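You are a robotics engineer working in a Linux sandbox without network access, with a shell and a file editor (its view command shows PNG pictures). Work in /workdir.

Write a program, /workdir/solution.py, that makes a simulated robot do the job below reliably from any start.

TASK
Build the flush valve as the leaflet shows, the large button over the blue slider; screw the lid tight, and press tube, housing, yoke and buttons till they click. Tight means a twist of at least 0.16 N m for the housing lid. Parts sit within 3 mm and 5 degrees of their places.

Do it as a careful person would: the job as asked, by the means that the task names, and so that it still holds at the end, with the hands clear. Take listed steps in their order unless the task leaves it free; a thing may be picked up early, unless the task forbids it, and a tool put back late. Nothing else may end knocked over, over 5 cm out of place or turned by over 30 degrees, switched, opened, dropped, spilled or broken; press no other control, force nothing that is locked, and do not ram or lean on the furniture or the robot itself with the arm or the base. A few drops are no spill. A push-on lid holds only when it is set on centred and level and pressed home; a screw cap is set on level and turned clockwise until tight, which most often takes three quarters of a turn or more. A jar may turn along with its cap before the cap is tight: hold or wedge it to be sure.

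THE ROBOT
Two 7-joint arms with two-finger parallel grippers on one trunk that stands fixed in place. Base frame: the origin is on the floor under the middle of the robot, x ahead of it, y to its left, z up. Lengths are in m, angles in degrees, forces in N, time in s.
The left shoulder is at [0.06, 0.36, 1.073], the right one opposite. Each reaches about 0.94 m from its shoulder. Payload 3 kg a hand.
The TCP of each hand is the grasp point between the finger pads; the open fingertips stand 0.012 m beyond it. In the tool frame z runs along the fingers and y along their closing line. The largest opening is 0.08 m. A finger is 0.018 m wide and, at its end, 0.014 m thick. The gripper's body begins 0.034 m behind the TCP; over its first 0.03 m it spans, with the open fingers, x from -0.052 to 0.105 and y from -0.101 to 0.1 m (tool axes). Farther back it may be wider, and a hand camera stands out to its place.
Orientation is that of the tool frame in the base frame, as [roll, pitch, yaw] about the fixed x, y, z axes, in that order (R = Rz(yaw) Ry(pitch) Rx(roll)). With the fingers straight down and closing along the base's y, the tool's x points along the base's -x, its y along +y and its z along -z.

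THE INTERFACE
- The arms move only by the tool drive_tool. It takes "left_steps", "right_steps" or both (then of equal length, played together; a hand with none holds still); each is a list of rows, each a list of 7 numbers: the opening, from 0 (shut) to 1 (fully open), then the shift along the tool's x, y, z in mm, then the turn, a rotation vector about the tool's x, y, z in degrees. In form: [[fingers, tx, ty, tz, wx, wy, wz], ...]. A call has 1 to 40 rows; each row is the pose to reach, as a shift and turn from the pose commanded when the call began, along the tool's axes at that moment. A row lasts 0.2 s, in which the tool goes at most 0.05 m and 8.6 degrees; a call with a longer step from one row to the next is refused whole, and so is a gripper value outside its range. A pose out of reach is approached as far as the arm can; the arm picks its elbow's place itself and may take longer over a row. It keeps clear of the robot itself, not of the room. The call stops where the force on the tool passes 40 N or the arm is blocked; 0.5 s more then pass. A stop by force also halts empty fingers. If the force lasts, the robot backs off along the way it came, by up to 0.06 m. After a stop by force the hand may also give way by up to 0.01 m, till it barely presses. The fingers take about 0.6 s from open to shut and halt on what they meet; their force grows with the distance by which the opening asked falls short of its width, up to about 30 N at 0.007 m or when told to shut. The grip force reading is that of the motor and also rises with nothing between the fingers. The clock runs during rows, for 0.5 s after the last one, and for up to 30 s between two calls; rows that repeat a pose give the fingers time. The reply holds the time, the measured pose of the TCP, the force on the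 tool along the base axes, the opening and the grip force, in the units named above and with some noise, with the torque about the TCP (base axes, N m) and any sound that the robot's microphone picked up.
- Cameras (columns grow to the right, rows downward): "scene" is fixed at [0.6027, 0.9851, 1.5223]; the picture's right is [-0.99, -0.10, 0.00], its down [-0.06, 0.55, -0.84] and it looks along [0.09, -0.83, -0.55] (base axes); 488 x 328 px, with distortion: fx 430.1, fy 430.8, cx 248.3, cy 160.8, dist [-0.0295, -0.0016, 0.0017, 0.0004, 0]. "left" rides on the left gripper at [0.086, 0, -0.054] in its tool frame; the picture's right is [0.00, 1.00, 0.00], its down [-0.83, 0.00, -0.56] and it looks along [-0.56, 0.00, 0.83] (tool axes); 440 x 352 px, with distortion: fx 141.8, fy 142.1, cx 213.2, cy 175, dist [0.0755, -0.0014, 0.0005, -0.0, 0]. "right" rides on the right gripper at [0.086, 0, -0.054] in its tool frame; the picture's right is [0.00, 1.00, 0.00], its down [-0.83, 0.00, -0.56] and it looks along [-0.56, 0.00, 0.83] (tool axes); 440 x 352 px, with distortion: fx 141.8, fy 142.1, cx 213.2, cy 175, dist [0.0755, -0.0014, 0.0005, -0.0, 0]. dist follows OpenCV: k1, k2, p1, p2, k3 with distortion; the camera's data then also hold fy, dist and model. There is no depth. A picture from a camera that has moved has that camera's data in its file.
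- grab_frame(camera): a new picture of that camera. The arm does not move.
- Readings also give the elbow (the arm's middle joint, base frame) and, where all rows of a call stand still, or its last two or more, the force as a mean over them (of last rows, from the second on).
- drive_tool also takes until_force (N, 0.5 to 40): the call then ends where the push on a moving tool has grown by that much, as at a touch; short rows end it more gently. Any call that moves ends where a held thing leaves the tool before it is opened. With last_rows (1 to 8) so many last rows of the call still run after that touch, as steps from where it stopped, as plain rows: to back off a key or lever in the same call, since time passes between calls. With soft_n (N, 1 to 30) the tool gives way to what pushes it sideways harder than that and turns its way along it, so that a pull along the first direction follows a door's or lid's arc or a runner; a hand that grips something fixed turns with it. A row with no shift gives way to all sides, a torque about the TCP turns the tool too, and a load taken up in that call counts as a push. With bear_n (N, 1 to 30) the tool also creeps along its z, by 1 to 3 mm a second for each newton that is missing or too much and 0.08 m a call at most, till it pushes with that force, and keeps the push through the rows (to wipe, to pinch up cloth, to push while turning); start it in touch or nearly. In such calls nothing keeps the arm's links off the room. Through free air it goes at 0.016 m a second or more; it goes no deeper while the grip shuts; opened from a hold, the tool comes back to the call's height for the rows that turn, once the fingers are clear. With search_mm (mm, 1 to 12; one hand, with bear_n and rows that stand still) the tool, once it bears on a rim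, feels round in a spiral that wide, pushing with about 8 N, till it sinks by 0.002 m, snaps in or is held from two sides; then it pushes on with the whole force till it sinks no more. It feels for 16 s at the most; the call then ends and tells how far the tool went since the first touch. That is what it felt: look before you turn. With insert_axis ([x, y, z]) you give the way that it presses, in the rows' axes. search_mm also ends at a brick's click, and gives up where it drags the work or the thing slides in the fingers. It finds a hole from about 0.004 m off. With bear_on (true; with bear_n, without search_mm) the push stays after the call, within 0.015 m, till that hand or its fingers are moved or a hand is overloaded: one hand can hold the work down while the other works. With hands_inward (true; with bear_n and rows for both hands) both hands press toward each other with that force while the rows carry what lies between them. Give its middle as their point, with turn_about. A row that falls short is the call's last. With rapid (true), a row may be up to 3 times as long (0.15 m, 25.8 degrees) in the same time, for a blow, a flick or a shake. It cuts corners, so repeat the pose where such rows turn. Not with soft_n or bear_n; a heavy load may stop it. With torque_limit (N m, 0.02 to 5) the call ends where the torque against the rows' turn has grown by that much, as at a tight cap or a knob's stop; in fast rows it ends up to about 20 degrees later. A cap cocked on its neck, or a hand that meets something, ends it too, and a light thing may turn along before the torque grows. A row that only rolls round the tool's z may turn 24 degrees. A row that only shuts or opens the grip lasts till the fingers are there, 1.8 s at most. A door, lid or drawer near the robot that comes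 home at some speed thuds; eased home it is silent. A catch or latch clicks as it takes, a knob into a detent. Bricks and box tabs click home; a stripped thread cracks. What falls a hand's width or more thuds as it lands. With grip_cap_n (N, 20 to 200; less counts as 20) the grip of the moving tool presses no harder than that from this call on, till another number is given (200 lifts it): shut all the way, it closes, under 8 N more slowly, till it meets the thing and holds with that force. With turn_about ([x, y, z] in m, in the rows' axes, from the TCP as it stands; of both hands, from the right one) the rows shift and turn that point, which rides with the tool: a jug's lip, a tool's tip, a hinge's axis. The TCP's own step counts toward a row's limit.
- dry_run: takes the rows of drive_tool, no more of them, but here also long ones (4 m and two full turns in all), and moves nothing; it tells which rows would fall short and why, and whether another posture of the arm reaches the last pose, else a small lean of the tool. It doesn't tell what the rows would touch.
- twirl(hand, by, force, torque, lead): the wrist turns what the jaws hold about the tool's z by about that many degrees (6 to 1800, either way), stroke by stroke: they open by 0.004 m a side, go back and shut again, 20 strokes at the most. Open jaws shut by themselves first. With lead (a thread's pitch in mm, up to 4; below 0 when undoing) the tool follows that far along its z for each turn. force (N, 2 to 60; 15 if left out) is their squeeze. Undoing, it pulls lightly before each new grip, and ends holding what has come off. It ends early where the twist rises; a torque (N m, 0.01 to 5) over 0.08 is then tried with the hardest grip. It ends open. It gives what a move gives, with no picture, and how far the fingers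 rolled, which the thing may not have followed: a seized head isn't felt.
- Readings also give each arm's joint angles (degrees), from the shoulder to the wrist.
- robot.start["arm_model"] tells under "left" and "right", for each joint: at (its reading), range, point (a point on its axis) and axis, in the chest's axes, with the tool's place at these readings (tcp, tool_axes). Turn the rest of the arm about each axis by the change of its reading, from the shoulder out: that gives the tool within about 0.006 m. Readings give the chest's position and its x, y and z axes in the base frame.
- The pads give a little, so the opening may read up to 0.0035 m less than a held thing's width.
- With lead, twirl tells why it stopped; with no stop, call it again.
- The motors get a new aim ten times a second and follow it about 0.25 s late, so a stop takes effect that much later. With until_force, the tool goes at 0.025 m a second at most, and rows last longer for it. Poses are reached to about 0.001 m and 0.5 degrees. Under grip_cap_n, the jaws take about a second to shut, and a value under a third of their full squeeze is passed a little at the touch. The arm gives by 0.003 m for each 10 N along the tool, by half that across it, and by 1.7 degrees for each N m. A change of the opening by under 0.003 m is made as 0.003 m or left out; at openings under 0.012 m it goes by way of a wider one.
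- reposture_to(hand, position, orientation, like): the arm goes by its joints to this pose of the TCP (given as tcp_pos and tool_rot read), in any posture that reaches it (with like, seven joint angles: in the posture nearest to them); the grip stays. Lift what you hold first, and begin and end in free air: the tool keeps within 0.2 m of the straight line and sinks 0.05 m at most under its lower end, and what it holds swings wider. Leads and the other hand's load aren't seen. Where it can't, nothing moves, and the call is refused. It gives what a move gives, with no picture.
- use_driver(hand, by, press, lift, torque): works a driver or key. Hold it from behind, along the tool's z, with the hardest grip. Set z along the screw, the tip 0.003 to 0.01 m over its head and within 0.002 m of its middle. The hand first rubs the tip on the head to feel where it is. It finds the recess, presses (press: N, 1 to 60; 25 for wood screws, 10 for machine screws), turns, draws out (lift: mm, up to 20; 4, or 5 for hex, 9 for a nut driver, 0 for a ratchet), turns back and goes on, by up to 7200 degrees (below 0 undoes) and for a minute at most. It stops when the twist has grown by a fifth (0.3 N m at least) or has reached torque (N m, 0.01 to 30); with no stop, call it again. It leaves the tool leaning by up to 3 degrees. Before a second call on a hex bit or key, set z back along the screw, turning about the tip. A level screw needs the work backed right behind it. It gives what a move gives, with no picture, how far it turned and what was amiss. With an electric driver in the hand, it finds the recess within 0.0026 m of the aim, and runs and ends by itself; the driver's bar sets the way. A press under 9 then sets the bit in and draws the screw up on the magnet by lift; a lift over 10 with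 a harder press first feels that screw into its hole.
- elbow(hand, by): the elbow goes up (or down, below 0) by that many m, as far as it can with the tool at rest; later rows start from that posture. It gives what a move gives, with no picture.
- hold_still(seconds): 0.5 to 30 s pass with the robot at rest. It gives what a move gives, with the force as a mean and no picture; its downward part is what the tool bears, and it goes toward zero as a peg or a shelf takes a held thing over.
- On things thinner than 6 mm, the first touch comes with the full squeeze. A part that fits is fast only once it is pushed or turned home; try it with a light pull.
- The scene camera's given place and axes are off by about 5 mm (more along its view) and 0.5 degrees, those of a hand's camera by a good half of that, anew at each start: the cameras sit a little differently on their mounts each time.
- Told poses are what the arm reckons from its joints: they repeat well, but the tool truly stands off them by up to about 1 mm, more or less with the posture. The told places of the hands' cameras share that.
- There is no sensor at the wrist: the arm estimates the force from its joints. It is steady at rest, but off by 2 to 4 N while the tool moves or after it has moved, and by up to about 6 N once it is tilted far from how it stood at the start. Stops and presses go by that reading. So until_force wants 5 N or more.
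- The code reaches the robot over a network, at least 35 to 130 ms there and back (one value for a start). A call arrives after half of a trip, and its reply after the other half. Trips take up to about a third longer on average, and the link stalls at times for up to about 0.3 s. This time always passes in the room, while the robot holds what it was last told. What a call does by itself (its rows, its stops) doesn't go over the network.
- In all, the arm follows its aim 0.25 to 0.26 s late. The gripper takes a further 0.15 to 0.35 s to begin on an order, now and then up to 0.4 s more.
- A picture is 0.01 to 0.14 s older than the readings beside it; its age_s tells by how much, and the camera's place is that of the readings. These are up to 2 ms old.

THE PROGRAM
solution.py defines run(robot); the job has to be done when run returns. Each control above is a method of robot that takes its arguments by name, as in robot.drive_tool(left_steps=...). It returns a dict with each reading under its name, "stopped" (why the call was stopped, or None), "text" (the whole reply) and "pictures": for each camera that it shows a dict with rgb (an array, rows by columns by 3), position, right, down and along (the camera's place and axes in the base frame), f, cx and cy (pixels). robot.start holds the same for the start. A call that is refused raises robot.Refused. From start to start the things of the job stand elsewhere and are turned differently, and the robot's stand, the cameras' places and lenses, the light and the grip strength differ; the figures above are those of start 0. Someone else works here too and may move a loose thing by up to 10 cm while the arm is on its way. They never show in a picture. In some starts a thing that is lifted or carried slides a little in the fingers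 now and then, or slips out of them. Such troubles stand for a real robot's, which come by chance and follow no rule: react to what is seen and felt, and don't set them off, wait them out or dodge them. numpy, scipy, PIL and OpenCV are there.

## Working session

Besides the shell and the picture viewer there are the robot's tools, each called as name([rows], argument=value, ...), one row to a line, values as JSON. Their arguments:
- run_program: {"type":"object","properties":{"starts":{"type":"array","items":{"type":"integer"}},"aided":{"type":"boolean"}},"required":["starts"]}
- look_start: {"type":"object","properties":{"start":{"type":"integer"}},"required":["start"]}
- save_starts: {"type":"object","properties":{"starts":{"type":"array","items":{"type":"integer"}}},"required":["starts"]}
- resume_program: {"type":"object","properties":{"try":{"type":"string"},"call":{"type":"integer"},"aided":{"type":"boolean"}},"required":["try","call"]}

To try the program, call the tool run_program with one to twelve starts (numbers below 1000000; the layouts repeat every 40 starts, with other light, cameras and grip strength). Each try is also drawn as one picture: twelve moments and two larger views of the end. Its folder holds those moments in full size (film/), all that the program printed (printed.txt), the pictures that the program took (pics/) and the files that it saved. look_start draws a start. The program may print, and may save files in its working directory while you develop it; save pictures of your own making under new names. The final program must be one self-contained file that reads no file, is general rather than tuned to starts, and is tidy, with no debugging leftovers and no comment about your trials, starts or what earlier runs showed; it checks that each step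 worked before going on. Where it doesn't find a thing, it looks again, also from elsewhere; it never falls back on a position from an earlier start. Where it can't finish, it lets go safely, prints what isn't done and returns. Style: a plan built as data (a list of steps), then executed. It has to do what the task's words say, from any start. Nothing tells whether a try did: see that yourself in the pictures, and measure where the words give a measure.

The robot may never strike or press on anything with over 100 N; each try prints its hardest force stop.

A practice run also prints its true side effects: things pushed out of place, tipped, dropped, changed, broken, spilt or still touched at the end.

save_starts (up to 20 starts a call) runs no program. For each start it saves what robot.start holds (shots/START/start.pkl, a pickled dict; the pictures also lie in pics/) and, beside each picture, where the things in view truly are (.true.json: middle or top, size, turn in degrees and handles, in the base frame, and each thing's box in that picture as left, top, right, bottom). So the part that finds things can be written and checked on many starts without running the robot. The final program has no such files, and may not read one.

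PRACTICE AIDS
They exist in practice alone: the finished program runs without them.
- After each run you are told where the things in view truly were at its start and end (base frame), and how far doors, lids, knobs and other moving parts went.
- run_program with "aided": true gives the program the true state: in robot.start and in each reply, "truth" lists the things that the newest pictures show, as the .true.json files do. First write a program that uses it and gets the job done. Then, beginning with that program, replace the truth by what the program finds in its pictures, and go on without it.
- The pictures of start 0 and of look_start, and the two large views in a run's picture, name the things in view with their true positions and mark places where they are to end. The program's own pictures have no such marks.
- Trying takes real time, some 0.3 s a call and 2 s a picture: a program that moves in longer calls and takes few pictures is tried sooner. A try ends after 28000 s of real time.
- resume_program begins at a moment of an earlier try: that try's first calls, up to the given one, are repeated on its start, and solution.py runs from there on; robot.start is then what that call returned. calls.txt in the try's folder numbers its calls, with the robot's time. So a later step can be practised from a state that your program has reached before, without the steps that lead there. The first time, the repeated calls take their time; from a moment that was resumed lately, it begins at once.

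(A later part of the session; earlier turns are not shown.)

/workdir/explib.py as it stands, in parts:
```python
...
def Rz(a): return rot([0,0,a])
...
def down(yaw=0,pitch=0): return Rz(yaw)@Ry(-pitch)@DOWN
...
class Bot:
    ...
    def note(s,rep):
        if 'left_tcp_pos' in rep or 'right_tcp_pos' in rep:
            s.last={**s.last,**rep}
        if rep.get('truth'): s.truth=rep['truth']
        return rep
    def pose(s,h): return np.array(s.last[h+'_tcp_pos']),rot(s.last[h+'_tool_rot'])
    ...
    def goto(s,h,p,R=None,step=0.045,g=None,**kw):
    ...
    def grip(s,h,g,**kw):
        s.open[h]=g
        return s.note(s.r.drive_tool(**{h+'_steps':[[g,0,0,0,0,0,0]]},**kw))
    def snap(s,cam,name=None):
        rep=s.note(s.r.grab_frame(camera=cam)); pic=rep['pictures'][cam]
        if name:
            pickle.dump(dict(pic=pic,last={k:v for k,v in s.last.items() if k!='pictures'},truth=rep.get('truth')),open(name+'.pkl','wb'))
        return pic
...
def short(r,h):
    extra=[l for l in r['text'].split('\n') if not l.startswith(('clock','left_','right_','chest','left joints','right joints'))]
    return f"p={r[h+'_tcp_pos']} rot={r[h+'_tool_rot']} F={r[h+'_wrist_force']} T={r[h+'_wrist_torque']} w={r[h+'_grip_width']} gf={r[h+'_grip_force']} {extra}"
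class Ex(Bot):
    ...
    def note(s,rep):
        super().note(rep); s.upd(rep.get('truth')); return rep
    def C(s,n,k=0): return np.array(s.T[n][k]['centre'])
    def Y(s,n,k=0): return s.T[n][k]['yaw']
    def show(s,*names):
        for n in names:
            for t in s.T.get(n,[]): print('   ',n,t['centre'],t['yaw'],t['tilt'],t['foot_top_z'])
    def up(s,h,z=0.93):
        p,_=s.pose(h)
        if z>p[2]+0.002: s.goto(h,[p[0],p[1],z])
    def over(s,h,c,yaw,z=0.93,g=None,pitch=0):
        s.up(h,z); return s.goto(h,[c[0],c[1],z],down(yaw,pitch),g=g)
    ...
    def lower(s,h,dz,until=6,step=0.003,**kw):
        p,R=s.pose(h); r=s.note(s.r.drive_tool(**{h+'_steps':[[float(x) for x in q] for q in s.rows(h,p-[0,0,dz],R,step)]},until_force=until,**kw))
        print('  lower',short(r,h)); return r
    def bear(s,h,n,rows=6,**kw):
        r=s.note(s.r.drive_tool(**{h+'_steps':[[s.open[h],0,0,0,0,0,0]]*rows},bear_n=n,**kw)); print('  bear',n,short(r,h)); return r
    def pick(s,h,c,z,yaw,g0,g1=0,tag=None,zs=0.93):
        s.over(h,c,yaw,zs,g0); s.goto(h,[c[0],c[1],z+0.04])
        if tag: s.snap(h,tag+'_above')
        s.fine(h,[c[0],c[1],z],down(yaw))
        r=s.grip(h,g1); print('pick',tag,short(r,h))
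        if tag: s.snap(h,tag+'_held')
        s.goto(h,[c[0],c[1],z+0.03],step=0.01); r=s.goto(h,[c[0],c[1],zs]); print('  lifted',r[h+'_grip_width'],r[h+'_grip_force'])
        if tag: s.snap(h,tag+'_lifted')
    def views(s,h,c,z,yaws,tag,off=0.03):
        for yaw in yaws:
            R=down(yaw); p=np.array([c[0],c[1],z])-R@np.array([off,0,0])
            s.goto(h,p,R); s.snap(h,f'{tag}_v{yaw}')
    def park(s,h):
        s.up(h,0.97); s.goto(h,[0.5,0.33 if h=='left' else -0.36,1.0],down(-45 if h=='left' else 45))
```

resume_program(try="009_start2", call=282, aided=true)

```text
start 2: the program ran to its end; ended at 424 s after 58 calls; force stops 0; side effects: valve housing is still touched; valve lid is still touched; picture: runs/013_start2/film.png
truly, at the start (base frame, m): valve seat middle [0.687, -0.066, 0.761], turned -89.0 degrees; valve seal middle [0.606, 0.05, 0.748], turned -57.0 degrees; ring float middle [0.69, 0.191, 0.757], turned -74.0 degrees; guide post middle [0.788, -0.308, 0.788], turned -102.0 degrees; level slider middle [0.694, -0.166, 0.752], turned -70.0 degrees; guide post middle [0.776, -0.36, 0.788], turned -102.0 degrees; level slider middle [0.609, -0.202, 0.752], turned -71.0 degrees; lift tube middle [0.801, -0.247, 0.804], turned -102.0 degrees; valve housing middle [0.688, 0.056, 0.785], turned -89.0 degrees; housing lid middle [0.808, 0.183, 0.748], turned -110.0 degrees; button yoke middle [0.598, -0.432, 0.752], turned -87.0 degrees; large push button middle [0.772, -0.112, 0.749], turned -67.0 degrees; small push button middle [0.644, -0.325, 0.749], turned -87.0 degrees; post stand middle [0.789, -0.304, 0.754], turned -102.0 degrees
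truly, at the end (base frame, m): valve seat middle [0.7, -0.075, 0.761], turned 180.0 degrees; valve seal middle [0.7, -0.075, 0.782], turned -149.0 degrees; guide post middle [0.788, -0.308, 0.788], turned -102.0 degrees; level slider middle [0.694, -0.166, 0.752], turned -70.0 degrees; guide post middle [0.776, -0.36, 0.788], turned -102.0 degrees; level slider middle [0.609, -0.202, 0.752], turned -71.0 degrees; lift tube middle [0.7, -0.075, 0.826], turned 167.0 degrees; valve housing middle [0.7, -0.075, 0.819], turned 180.0 degrees; housing lid middle [0.7, -0.075, 0.86], turned 160.0 degrees; button yoke middle [0.598, -0.432, 0.752], turned -87.0 degrees; large push button middle [0.772, -0.112, 0.749], turned -67.0 degrees; small push button middle [0.644, -0.325, 0.749], turned -87.0 degrees; post stand middle [0.789, -0.304, 0.754], turned -102.0 degrees; valve leaflet middle [1.004, -0.039, 0.873], turned -83.0 degrees
roke 359.7 p=[0.6948, -0.0675, 0.8685] rot=[179.4, 0.0, 54.9] F=[1.2, 2.4, 20.3] T=[-0.05, 0.08, -0.06] w=0.0568 gf=34.4 ['stops so far: 1, the hardest at 40 N']
    housing lid [0.694, -0.068, 0.862] 108.0 0 [0.854, 0.87]
    valve housing [0.694, -0.068, 0.819] -98.0 0 [0.774, 0.864]
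goto left [ 0.6948 -0.0675  0.8745] stopped None err [0.0005 0.     0.006 ]
goto left [ 0.693 -0.068  0.869] stopped None err [ 0.0032 -0.0008  0.0071]
  bear 20 p=[0.6931, -0.0684, 0.8682] rot=[179.8, 0.1, -129.9] F=[-7.0, 4.3, 18.6] T=[0.1, -0.1, 0.1] w=0.0565 gf=34.2 ['stops so far: 1, the hardest at 40 N']
stroke 378.1 p=[0.695, -0.0683, 0.8665] rot=[179.6, 0.1, 55.1] F=[-2.5, 2.1, 19.5] T=[0.03, 0.05, 0.06] w=0.0565 gf=34.0 ['stops so far: 1, the hardest at 40 N']
    housing lid [0.694, -0.069, 0.861] -67.0 0 [0.852, 0.869]
    valve housing [0.694, -0.069, 0.819] -98.0 0 [0.774, 0.864]
goto left [ 0.695  -0.0683  0.8725] stopped None err [0.0003 0.     0.0059]
goto left [ 0.694 -0.069  0.868] stopped None err [ 0.0019 -0.0006  0.0067]
  bear 20 p=[0.6952, -0.0698, 0.8674] rot=[-179.4, -0.1, -129.8] F=[-4.7, 4.0, 18.0] T=[0.03, 0.14, -0.04] w=0.0572 gf=33.6 ['stops so far: 1, the hardest at 40 N']
stroke 395.1 p=[0.6965, -0.072, 0.8667] rot=[-179.7, 0.8, 156.7] F=[-2.6, 0.8, 2.0] T=[-0.21, -0.18, -0.04] w=0.0572 gf=33.8 ['stops so far: 1, the hardest at 40 N', 'stopped in row 11 (left hand): the torque grew by the amount asked; the commanded pose is now the measured one']
    housing lid [0.696, -0.072, 0.86] -141.0 0 [0.852, 0.868]
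    valve housing [0.696, -0.072, 0.819] -131.0 0 [0.774, 0.864]
154.1 0.8659 27.2 -0.02 -144.0 -134.0 [] None
151.4 0.8652 28.8 0.19 -146.0 -136.0 [] None
148.6 0.8651 30.6 0.14 -149.0 -137.0 [] None
145.2 0.8651 30.6 0.21 -153.0 -138.0 [] None
142.4 0.865 30.5 0.25 -155.0 -140.0 [] None
139.2 0.8649 30.9 0.19 -159.0 -141.0 [] None
136.7 0.8649 30.1 0.27 -161.0 -142.0 [] None
133.4 0.8647 29.3 0.32 -164.0 -145.0 [] None
130.5 0.8646 30.0 0.27 -167.0 -148.0 [] None
127.6 0.8645 28.2 0.27 -170.0 -151.0 [] None
124.3 0.8646 30.2 0.24 -173.0 -154.0 [] None
121.3 0.8644 29.9 0.24 -176.0 -157.0 [] None
118.4 0.8642 30.3 0.29 -179.0 -160.0 [] None
115.4 0.8642 32.2 0.27 178.0 -163.0 [] None
112.3 0.8642 31.5 0.21 175.0 -166.0 [] None
109.3 0.864 27.6 0.17 172.0 -169.0 [] None
106.3 0.8638 28.5 0.27 169.0 -172.0 [] None
103.4 0.863 29.8 0.24 166.0 -174.0 [] None
100.5 0.8628 31.1 0.28 163.0 -177.0 [] None
97.5 0.8627 29.0 0.18 160.0 180.0 [] None
```

```bash
cd /workdir; grep -A2 stroke $(ls -d runs/* | tail -1)/printed.txt;  cat $(ls -d runs/* | tail -1)/calls.txt | tail -n +283 | head -36 | tr '\n' ';'
```

```text
stroke 359.7 p=[0.6948, -0.0675, 0.8685] rot=[179.4, 0.0, 54.9] F=[1.2, 2.4, 20.3] T=[-0.05, 0.08, -0.06] w=0.0568 gf=34.4 ['stops so far: 1, the hardest at 40 N']
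    housing lid [0.694, -0.068, 0.862] 108.0 0 [0.854, 0.87]
    valve housing [0.694, -0.068, 0.819] -98.0 0 [0.774, 0.864]
--
stroke 378.1 p=[0.695, -0.0683, 0.8665] rot=[179.6, 0.1, 55.1] F=[-2.5, 2.1, 19.5] T=[0.03, 0.05, 0.06] w=0.0565 gf=34.0 ['stops so far: 1, the hardest at 40 N']
    housing lid [0.694, -0.069, 0.861] -67.0 0 [0.852, 0.869]
    valve housing [0.694, -0.069, 0.819] -98.0 0 [0.774, 0.864]
--
stroke 395.1 p=[0.6965, -0.072, 0.8667] rot=[-179.7, 0.8, 156.7] F=[-2.6, 0.8, 2.0] T=[-0.21, -0.18, -0.04] w=0.0572 gf=33.8 ['stops so far: 1, the hardest at 40 N', 'stopped in row 11 (left hand): the torque grew by the amount asked; the commanded pose is now the measured one']
    housing lid [0.696, -0.072, 0.86] -141.0 0 [0.852, 0.868]
    valve housing [0.696, -0.072, 0.819] -131.0 0 [0.774, 0.864]
283 340.1 s grab_frame;284 341.1 s drive_tool;285 342.7 s drive_tool;286 345.3 s drive_tool;287 348.5 s drive_tool;288 351.1 s drive_tool;289 352.9 s drive_tool;290 354.1 s drive_tool;291 359.7 s drive_tool;292 359.8 s grab_frame;293 360.8 s drive_tool;294 362.4 s drive_tool;295 363.6 s drive_tool;296 366.8 s drive_tool;297 369.4 s drive_tool;298 371.2 s drive_tool;299 372.4 s drive_tool;300 378.1 s drive_tool;301 378.2 s grab_frame;302 379.2 s drive_tool;303 380.9 s drive_tool;304 382.1 s drive_tool;305 385.3 s drive_tool;306 387.9 s drive_tool;307 389.4 s drive_tool;308 390.7 s drive_tool;309 395.1 s drive_tool;310 395.2 s grab_frame;311 396.6 s drive_tool;312 396.7 s grab_frame;313 398.1 s drive_tool;314 399.5 s drive_tool;315 399.6 s grab_frame;316 401.0 s drive_tool;317 402.4 s drive_tool;318 402.5 s grab_frame;
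```

```bash
cd /workdir; cat >> explib.py <<'E'
    def fine(s,h,p,R,n=5,tol=0.0003):
        p=np.array(p,float); s.goto(h,p+[0,0,0.005],R); s.goto(h,p,R)
        for i in range(n):
            p0,R0=s.pose(h); e=p-p0
            if np.linalg.norm(e[:2])<tol: break
            d=R0.T@e*1000; u=R0.T@np.array([0,0,5.]); w=Rot.from_matrix(R0.T@R).as_rotvec(degrees=True)*0.7; g=s.open[h]
            s.note(s.r.drive_tool(**{h+'_steps':[[g,*map(float,d*0.7+u),*map(float,w)],[g,*map(float,d*0.7),*map(float,w)],[g,*map(float,d*0.7),*map(float,w)]]}))
        print('   fine',i,np.round((p-s.pose(h)[0])*1000,1),np.round(Rot.from_matrix(s.pose(h)[1].T@R).as_rotvec(degrees=True),2))
    def rel(s,h,d,n=2):
        d=s.pose(h)[1].T@np.array(d,float)
        return s.note(s.r.drive_tool(**{h+'_steps':[[s.open[h],*map(float,d),0,0,0]]*n}))
E
cat > e9.py <<'E'
def run(robot):
    b=Ex(robot); b.open['left']=0; h='left'
    b.bear(h,25,4)
    print('still',short(b.note(robot.hold_still(seconds=1)),h))
    for i in range(3): print('up3',short(b.rel(h,[0,0,3]),h))
    print('open',short(b.grip(h,0.9),h))
    print('still',short(b.note(robot.hold_still(seconds=1)),h))
    print('up10',short(b.rel(h,[0,0,10]),h))
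    print('up10',short(b.rel(h,[0,0,10]),h))
    b.park('left'); b.snap('scene'); h='right'
    S=b.C('valve housing'); hy=b.Y('valve housing'); ty=hy+180
    b.over(h,S,ty,0.95,g=1); b.views(h,S,0.915,[ty,ty+90,ty,ty-90],'asm2',off=0.02); b.show('valve housing','housing lid')
    S=b.C('valve housing'); u=Rz(hy)@np.array([0.0407,0,0])
    posts=[b.C('guide post',k) for k in (0,1)]; py=b.Y('guide post')
    b.over(h,posts[0],py+90,0.95); b.views(h,posts[0],0.87,[py+90,py+180,py+270,py+180],'post',off=0.02)
    for k,sgn in enumerate((-1,1)):
        b.pick(h,posts[k],0.820,py+90,0.3,0,f'post{k}',zs=0.96)
        t=S+sgn*u; b.over(h,t,ty,0.96); b.fine(h,[t[0],t[1],0.897],down(ty)); b.snap(h,f'post{k}_pre'); b.show('guide post')
        b.lower(h,0.03,step=0.002); b.snap(h,f'post{k}_down'); b.show('guide post')
        b.bear(h,8,search_mm=2); b.snap(h,f'post{k}_down2'); b.show('guide post','valve housing')
        b.rel(h,[0,0,3]); b.grip(h,0.25); b.up(h,0.93); b.snap(h,f'post{k}_done'); b.show('guide post','valve housing')
E
cat explib.py e9.py > solution.py
```

```text
(no output)
```

resume_program(try="013_start2", call=310, aided=true)

```text
start 2: the program ran to its end; ended at 516 s after 85 calls; force stops 0; side effects: none; picture: runs/014_start2/film.png
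truly, at the start (base frame, m): valve seat middle [0.687, -0.066, 0.761], turned -89.0 degrees; valve seal middle [0.606, 0.05, 0.748], turned -57.0 degrees; ring float middle [0.69, 0.191, 0.757], turned -74.0 degrees; guide post middle [0.788, -0.308, 0.788], turned -102.0 degrees; level slider middle [0.694, -0.166, 0.752], turned -70.0 degrees; guide post middle [0.776, -0.36, 0.788], turned -102.0 degrees; level slider middle [0.609, -0.202, 0.752], turned -71.0 degrees; lift tube middle [0.801, -0.247, 0.804], turned -102.0 degrees; valve housing middle [0.688, 0.056, 0.785], turned -89.0 degrees; housing lid middle [0.808, 0.183, 0.748], turned -110.0 degrees; button yoke middle [0.598, -0.432, 0.752], turned -87.0 degrees; large push button middle [0.772, -0.112, 0.749], turned -67.0 degrees; small push button middle [0.644, -0.325, 0.749], turned -87.0 degrees; post stand middle [0.789, -0.304, 0.754], turned -102.0 degrees
truly, at the end (base frame, m): valve seat middle [0.699, -0.073, 0.761], turned -132.0 degrees; valve seal middle [0.699, -0.073, 0.782], turned -101.0 degrees; guide post middle [0.727, -0.044, 0.844], turned -41.0 degrees; level slider middle [0.694, -0.166, 0.752], turned -70.0 degrees; guide post middle [0.671, -0.103, 0.844], turned -41.0 degrees; level slider middle [0.609, -0.202, 0.752], turned -71.0 degrees; lift tube middle [0.699, -0.073, 0.826], turned -144.0 degrees; valve housing middle [0.699, -0.073, 0.819], turned -132.0 degrees; housing lid middle [0.699, -0.073, 0.86], turned -142.0 degrees; button yoke middle [0.598, -0.432, 0.752], turned -87.0 degrees; large push button middle [0.772, -0.112, 0.749], turned -67.0 degrees; small push button middle [0.644, -0.325, 0.749], turned -87.0 degrees; post stand middle [0.789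, -0.304, 0.754], turned -102.0 degrees; valve leaflet middle [1.004, -0.039, 0.873], turned -83.0 degrees
 so far: 1, the hardest at 40 N', "stopped in row 15 (right hand): the force on the tool changed by as much as was asked; the commanded pose now lies on the row's line, as far along as the tool got"]
    guide post [0.725, -0.043, 0.844] -41.0 0 [0.804, 0.884]
    guide post [0.776, -0.36, 0.788] -102.0 0 [0.748, 0.828]
  bear 8 p=[0.7256, -0.0425, 0.8759] rot=[-179.9, 0.5, -132.1] F=[-0.2, 2.8, 6.9] T=[0.01, -0.19, 0.03] w=0.0075 gf=34.1 ['the right tool went since the first touch: [0.0003, -0.0006, -0.0001]', 'stops so far: 1, the hardest at 40 N']
    guide post [0.726, -0.043, 0.844] -42.0 0 [0.804, 0.884]
    guide post [0.776, -0.36, 0.788] -102.0 0 [0.748, 0.828]
    valve housing [0.698, -0.074, 0.819] -132.0 0 [0.774, 0.864]
    guide post [0.726, -0.045, 0.844] -41.0 0 [0.804, 0.884]
    guide post [0.776, -0.36, 0.788] -102.0 0 [0.748, 0.828]
    valve housing [0.698, -0.075, 0.819] -132.0 0 [0.774, 0.864]
   fine 3 [0.2 0.1 0. ] [ 0.1 -0.   0.1]
pick post1 p=[0.7759, -0.3601, 0.82] rot=[179.9, 0.0, 168.1] F=[-1.4, -0.3, 0.7] T=[-0.06, -0.22, 0.0] w=0.0075 gf=34.2 ['stops so far: 1, the hardest at 40 N']
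  lifted 0.0075 34.0
   fine 0 [ 0.1  0.1 -0.5] [0.1 0.1 0. ]
    guide post [0.726, -0.045, 0.844] -41.0 0 [0.804, 0.884]
    guide post [0.672, -0.104, 0.866] -41.0 0 [0.825, 0.906]
  lower p=[0.6712, -0.104, 0.8887] rot=[179.8, 0.1, -131.0] F=[-1.6, -0.2, 0.9] T=[-0.02, -0.19, 0.01] w=0.0075 gf=33.9 ['stops so far: 1, the hardest at 40 N', "stopped in row 8 (right hand): the force on the tool changed by as much as was asked; the commanded pose now lies on the row's line, as far along as the tool got"]
    guide post [0.726, -0.045, 0.844] -41.0 0 [0.804, 0.884]
    guide post [0.672, -0.104, 0.857] -41.0 0 [0.817, 0.897]
  bear 8 p=[0.6713, -0.1027, 0.876] rot=[180.0, -0.2, -131.1] F=[-0.7, 0.1, 0.3] T=[-0.06, -0.17, -0.01] w=0.0075 gf=34.4 ['the right tool went since the first touch: [0.0, 0.0015, -0.0126]', 'stops so far: 1, the hardest at 40 N', 'stopped in row 6 (right hand): it sank and bears again, or is held from two sides; the commanded pose is now the measured one']
    guide post [0.727, -0.044, 0.844] -41.0 0 [0.804, 0.884]
    guide post [0.672, -0.103, 0.844] -41.0 0 [0.804, 0.884]
    valve housing [0.699, -0.073, 0.819] -132.0 0 [0.774, 0.864]
    guide post [0.727, -0.044, 0.844] -41.0 0 [0.804, 0.884]
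    guide post [0.671, -0.103, 0.844] -41.0 0 [0.804, 0.884]
    valve housing [0.699, -0.073, 0.819] -132.0 0 [0.774, 0.864]
```

```bash
cd /workdir; sed "s/'stops so far: 1, the hardest at 40 N'//" $(ls -d runs/* | tail -1)/printed.txt | head -32;  tail -1 $(ls -d runs/* | tail -1)/calls.txt
```

```text
  bear 25 p=[0.6984, -0.0728, 0.8663] rot=[-179.6, 1.5, 156.8] F=[-6.9, 1.7, 23.7] T=[-0.07, -0.16, -0.04] w=0.0572 gf=33.5 []
still p=[0.6984, -0.0728, 0.8663] rot=[-179.6, 1.5, 156.8] F=[-7.2, 1.6, 23.6] T=[-0.08, -0.21, -0.03] w=0.0572 gf=33.9 []
up3 p=[0.6985, -0.0728, 0.8663] rot=[-179.6, 1.5, 156.8] F=[-6.4, 0.7, 19.3] T=[-0.1, -0.27, -0.04] w=0.0572 gf=33.5 []
up3 p=[0.6984, -0.0728, 0.8664] rot=[-179.6, 1.5, 156.8] F=[-4.4, -0.6, 14.5] T=[-0.14, -0.32, -0.03] w=0.0572 gf=33.8 []
up3 p=[0.6984, -0.0728, 0.8664] rot=[-179.6, 1.4, 156.8] F=[-2.4, -1.7, 9.7] T=[-0.18, -0.33, -0.04] w=0.0572 gf=34.3 []
open p=[0.6982, -0.0726, 0.8663] rot=[-179.6, 1.4, 156.7] F=[-3.3, 0.1, 0.2] T=[-0.17, -0.29, -0.04] w=0.0722 gf=0.0 []
still p=[0.6983, -0.0727, 0.8664] rot=[-179.6, 1.4, 156.7] F=[-3.0, 0.0, 0.0] T=[-0.17, -0.27, -0.05] w=0.0722 gf=0.0 []
up10 p=[0.6976, -0.0715, 0.8695] rot=[-179.6, 1.0, 156.7] F=[-1.7, -1.3, 0.1] T=[-0.02, -0.2, -0.06] w=0.0722 gf=0.2 []
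up10 p=[0.6973, -0.0719, 0.8797] rot=[-179.6, 0.9, 156.7] F=[-0.8, -0.4, -0.6] T=[0.02, -0.02, 0.0] w=0.0722 gf=0.1 []
    valve housing [0.698, -0.073, 0.819] -131.0 0 [0.774, 0.864]
    housing lid [0.698, -0.073, 0.86] -141.0 0 [0.852, 0.868]
   fine 0 [ 0.1 -0.1 -0.2] [ 0.2 -0.   0. ]
pick post0 p=[0.7879, -0.3079, 0.8201] rot=[179.8, 0.0, 168.0] F=[-1.5, 0.1, -0.8] T=[0.06, -0.31, 0.04] w=0.0075 gf=34.4 []
  lifted 0.0075 33.9
   fine 4 [-0.4 -0.3 -0.4] [0.  0.2 0.2]
    guide post [0.725, -0.043, 0.865] -41.0 0 [0.825, 0.905]
    guide post [0.776, -0.36, 0.788] -102.0 0 [0.748, 0.828]
  lower p=[0.7251, -0.042, 0.8761] rot=[-180.0, 0.2, -130.8] F=[-2.0, 0.1, 0.8] T=[0.02, -0.25, -0.04] w=0.0075 gf=34.3 [, "stopped in row 15 (right hand): the force on the tool changed by as much as was asked; the commanded pose now lies on the row's line, as far along as the tool got"]
    guide post [0.725, -0.043, 0.844] -41.0 0 [0.804, 0.884]
    guide post [0.776, -0.36, 0.788] -102.0 0 [0.748, 0.828]
  bear 8 p=[0.7256, -0.0425, 0.8759] rot=[-179.9, 0.5, -132.1] F=[-0.2, 2.8, 6.9] T=[0.01, -0.19, 0.03] w=0.0075 gf=34.1 ['the right tool went since the first touch: [0.0003, -0.0006, -0.0001]', ]
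    guide post [0.726, -0.043, 0.844] -42.0 0 [0.804, 0.884]
    guide post [0.776, -0.36, 0.788] -102.0 0 [0.748, 0.828]
    valve housing [0.698, -0.074, 0.819] -132.0 0 [0.774, 0.864]
    guide post [0.726, -0.045, 0.844] -41.0 0 [0.804, 0.884]
    guide post [0.776, -0.36, 0.788] -102.0 0 [0.748, 0.828]
    valve housing [0.698, -0.075, 0.819] -132.0 0 [0.774, 0.864]
   fine 3 [0.2 0.1 0. ] [ 0.1 -0.   0.1]
pick post1 p=[0.7759, -0.3601, 0.82] rot=[179.9, 0.0, 168.1] F=[-1.4, -0.3, 0.7] T=[-0.06, -0.22, 0.0] w=0.0075 gf=34.2 []
  lifted 0.0075 34.0
   fine 0 [ 0.1  0.1 -0.5] [0.1 0.1 0. ]
    guide post [0.726, -0.045, 0.844] -41.0 0 [0.804, 0.884]
395 515.9 s grab_frame
```

```bash
cd /workdir && ls && cat explib.py && cat e9.py
```

```text
e1.py
e2.py
e3.py
e4.py
e5.py
e6.py
e7.py
e8.py
e9.py
explib.py
m1.py
m2.py
meas.py
pics
runs
shots
solution.py
start0
tmp
tools.py
import numpy as np, cv2, pickle, time
from scipy.spatial.transform import Rotation as Rot
CAM_P=np.array([0.086,0,-0.054])
def rot(rpy): return Rot.from_euler('xyz',rpy,degrees=True).as_matrix()
def Rz(a): return rot([0,0,a])
def Ry(a): return rot([0,a,0])
def Rx(a): return rot([a,0,0])
DOWN=np.diag([-1.,1,-1])
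def down(yaw=0,pitch=0): return Rz(yaw)@Ry(-pitch)@DOWN
CAM_ALONG=np.array([-0.5613,0,0.8276])
class Bot:
    def __init__(s,robot):
        s.r=robot; s.last=robot.start; s.open={h:min(1,robot.start[h+'_grip_width']/0.08) for h in('left','right')}; s.n=0
        s.truth=robot.start.get('truth')
    def note(s,rep):
        if 'left_tcp_pos' in rep or 'right_tcp_pos' in rep:
            s.last={**s.last,**rep}
        if rep.get('truth'): s.truth=rep['truth']
        return rep
    def pose(s,h): return np.array(s.last[h+'_tcp_pos']),rot(s.last[h+'_tool_rot'])
    def rows(s,h,p,R,step=0.045,ang=8,g=None):
        p0,R0=s.pose(h)
        if R is None: R=R0
        d=R0.T@(np.array(p)-p0); w=Rot.from_matrix(R0.T@R).as_rotvec(degrees=True)
        n=max(1,int(np.ceil(max(np.linalg.norm(d)/step,np.linalg.norm(w)/ang))))
        g=s.open[h] if g is None else g
        return [[g,*(d*1000*k/n),*(w*k/n)] for k in range(1,n+1)]
    def goto(s,h,p,R=None,step=0.045,g=None,**kw):
        rows=s.rows(h,p,R,step,g=g)
        if g is not None: s.open[h]=g
        if len(rows)>39:
            s.note(s.r.drive_tool(**{h+'_steps':[[float(x) for x in r] for r in rows[:39]]},**kw)); return s.goto(h,p,R,step,g,**kw)
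        rows.append(rows[-1])
        rep=s.note(s.r.drive_tool(**{h+'_steps':[[float(x) for x in r] for r in rows]},**kw))
        e=np.array(p)-s.pose(h)[0]
        if rep['stopped'] or np.linalg.norm(e)>0.003: print('goto',h,np.round(p,4),'stopped',rep['stopped'],'err',np.round(e,4))
        return rep
    def grip(s,h,g,**kw):
        s.open[h]=g
        return s.note(s.r.drive_tool(**{h+'_steps':[[g,0,0,0,0,0,0]]},**kw))
    def snap(s,cam,name=None):
        rep=s.note(s.r.grab_frame(camera=cam)); pic=rep['pictures'][cam]
        if name:
            pickle.dump(dict(pic=pic,last={k:v for k,v in s.last.items() if k!='pictures'},truth=rep.get('truth')),open(name+'.pkl','wb'))
        return pic
    def aim(s,h,target,dist,R,**kw):
        cam=np.array(target)-dist*(R@CAM_ALONG)
        return s.goto(h,cam-R@CAM_P,R,**kw)
def short(r,h):
    extra=[l for l in r['text'].split('\n') if not l.startswith(('clock','left_','right_','chest','left joints','right joints'))]
    return f"p={r[h+'_tcp_pos']} rot={r[h+'_tool_rot']} F={r[h+'_wrist_force']} T={r[h+'_wrist_torque']} w={r[h+'_grip_width']} gf={r[h+'_grip_force']} {extra}"
class Ex(Bot):
    def __init__(s,robot):
        super().__init__(robot); s.T={}; s.upd(robot.start.get('truth'))
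    def upd(s,tr):
        d={}
        for t in tr or []: d.setdefault(t['name'],[]).append(t)
        s.T.update(d)
    def note(s,rep):
        super().note(rep); s.upd(rep.get('truth')); return rep
    def C(s,n,k=0): return np.array(s.T[n][k]['centre'])
    def Y(s,n,k=0): return s.T[n][k]['yaw']
    def show(s,*names):
        for n in names:
            for t in s.T.get(n,[]): print('   ',n,t['centre'],t['yaw'],t['tilt'],t['foot_top_z'])
    def up(s,h,z=0.93):
        p,_=s.pose(h)
        if z>p[2]+0.002: s.goto(h,[p[0],p[1],z])
    def over(s,h,c,yaw,z=0.93,g=None,pitch=0):
        s.up(h,z); return s.goto(h,[c[0],c[1],z],down(yaw,pitch),g=g)
    def fine(s,h,p,R,n=3):
        for i in range(n):
            s.goto(h,p,R); e=np.array(p)-s.pose(h)[0]
            if np.abs(e).max()<0.00015: break
        print('   fine',i,np.round(e*1000,1),np.round(Rot.from_matrix(s.pose(h)[1].T@R).as_rotvec(degrees=True),2))
    def lower(s,h,dz,until=6,step=0.003,**kw):
        p,R=s.pose(h); r=s.note(s.r.drive_tool(**{h+'_steps':[[float(x) for x in q] for q in s.rows(h,p-[0,0,dz],R,step)]},until_force=until,**kw))
        print('  lower',short(r,h)); return r
    def bear(s,h,n,rows=6,**kw):
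        r=s.note(s.r.drive_tool(**{h+'_steps':[[s.open[h],0,0,0,0,0,0]]*rows},bear_n=n,**kw)); print('  bear',n,short(r,h)); return r
    def pick(s,h,c,z,yaw,g0,g1=0,tag=None,zs=0.93):
        s.over(h,c,yaw,zs,g0); s.goto(h,[c[0],c[1],z+0.04])
        if tag: s.snap(h,tag+'_above')
        s.fine(h,[c[0],c[1],z],down(yaw))
        r=s.grip(h,g1); print('pick',tag,short(r,h))
        if tag: s.snap(h,tag+'_held')
        s.goto(h,[c[0],c[1],z+0.03],step=0.01); r=s.goto(h,[c[0],c[1],zs]); print('  lifted',r[h+'_grip_width'],r[h+'_grip_force'])
        if tag: s.snap(h,tag+'_lifted')
    def views(s,h,c,z,yaws,tag,off=0.03):
        for yaw in yaws:
            R=down(yaw); p=np.array([c[0],c[1],z])-R@np.array([off,0,0])
            s.goto(h,p,R); s.snap(h,f'{tag}_v{yaw}')
    def park(s,h):
        s.up(h,0.97); s.goto(h,[0.5,0.33 if h=='left' else -0.36,1.0],down(-45 if h=='left' else 45))
    def fine(s,h,p,R,n=5,tol=0.0003):
        p=np.array(p,float); s.goto(h,p+[0,0,0.005],R); s.goto(h,p,R)
        for i in range(n):
            p0,R0=s.pose(h); e=p-p0
            if np.linalg.norm(e[:2])<tol: break
            d=R0.T@e*1000; u=R0.T@np.array([0,0,5.]); w=Rot.from_matrix(R0.T@R).as_rotvec(degrees=True)*0.7; g=s.open[h]
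            s.note(s.r.drive_tool(**{h+'_steps':[[g,*map(float,d*0.7+u),*map(float,w)],[g,*map(float,d*0.7),*map(float,w)],[g,*map(float,d*0.7),*map(float,w)]]}))
        print('   fine',i,np.round((p-s.pose(h)[0])*1000,1),np.round(Rot.from_matrix(s.pose(h)[1].T@R).as_rotvec(degrees=True),2))
    def rel(s,h,d,n=2):
        d=s.pose(h)[1].T@np.array(d,float)
        return s.note(s.r.drive_tool(**{h+'_steps':[[s.open[h],*map(float,d),0,0,0]]*n}))
def run(robot):
    b=Ex(robot); b.open['left']=0; h='left'
    b.bear(h,25,4)
    print('still',short(b.note(robot.hold_still(seconds=1)),h))
    for i in range(3): print('up3',short(b.rel(h,[0,0,3]),h))
    print('open',short(b.grip(h,0.9),h))
    print('still',short(b.note(robot.hold_still(seconds=1)),h))
    print('up10',short(b.rel(h,[0,0,10]),h))
    print('up10',short(b.rel(h,[0,0,10]),h))
    b.park('left'); b.snap('scene'); h='right'
    S=b.C('valve housing'); hy=b.Y('valve housing'); ty=hy+180
    b.over(h,S,ty,0.95,g=1); b.views(h,S,0.915,[ty,ty+90,ty,ty-90],'asm2',off=0.02); b.show('valve housing','housing lid')
    S=b.C('valve housing'); u=Rz(hy)@np.array([0.0407,0,0])
    posts=[b.C('guide post',k) for k in (0,1)]; py=b.Y('guide post')
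    b.over(h,posts[0],py+90,0.95); b.views(h,posts[0],0.87,[py+90,py+180,py+270,py+180],'post',off=0.02)
    for k,sgn in enumerate((-1,1)):
        b.pick(h,posts[k],0.820,py+90,0.3,0,f'post{k}',zs=0.96)
        t=S+sgn*u; b.over(h,t,ty,0.96); b.fine(h,[t[0],t[1],0.897],down(ty)); b.snap(h,f'post{k}_pre'); b.show('guide post')
        b.lower(h,0.03,step=0.002); b.snap(h,f'post{k}_down'); b.show('guide post')
        b.bear(h,8,search_mm=2); b.snap(h,f'post{k}_down2'); b.show('guide post','valve housing')
        b.rel(h,[0,0,3]); b.grip(h,0.25); b.up(h,0.93); b.snap(h,f'post{k}_done'); b.show('guide post','valve housing')
```

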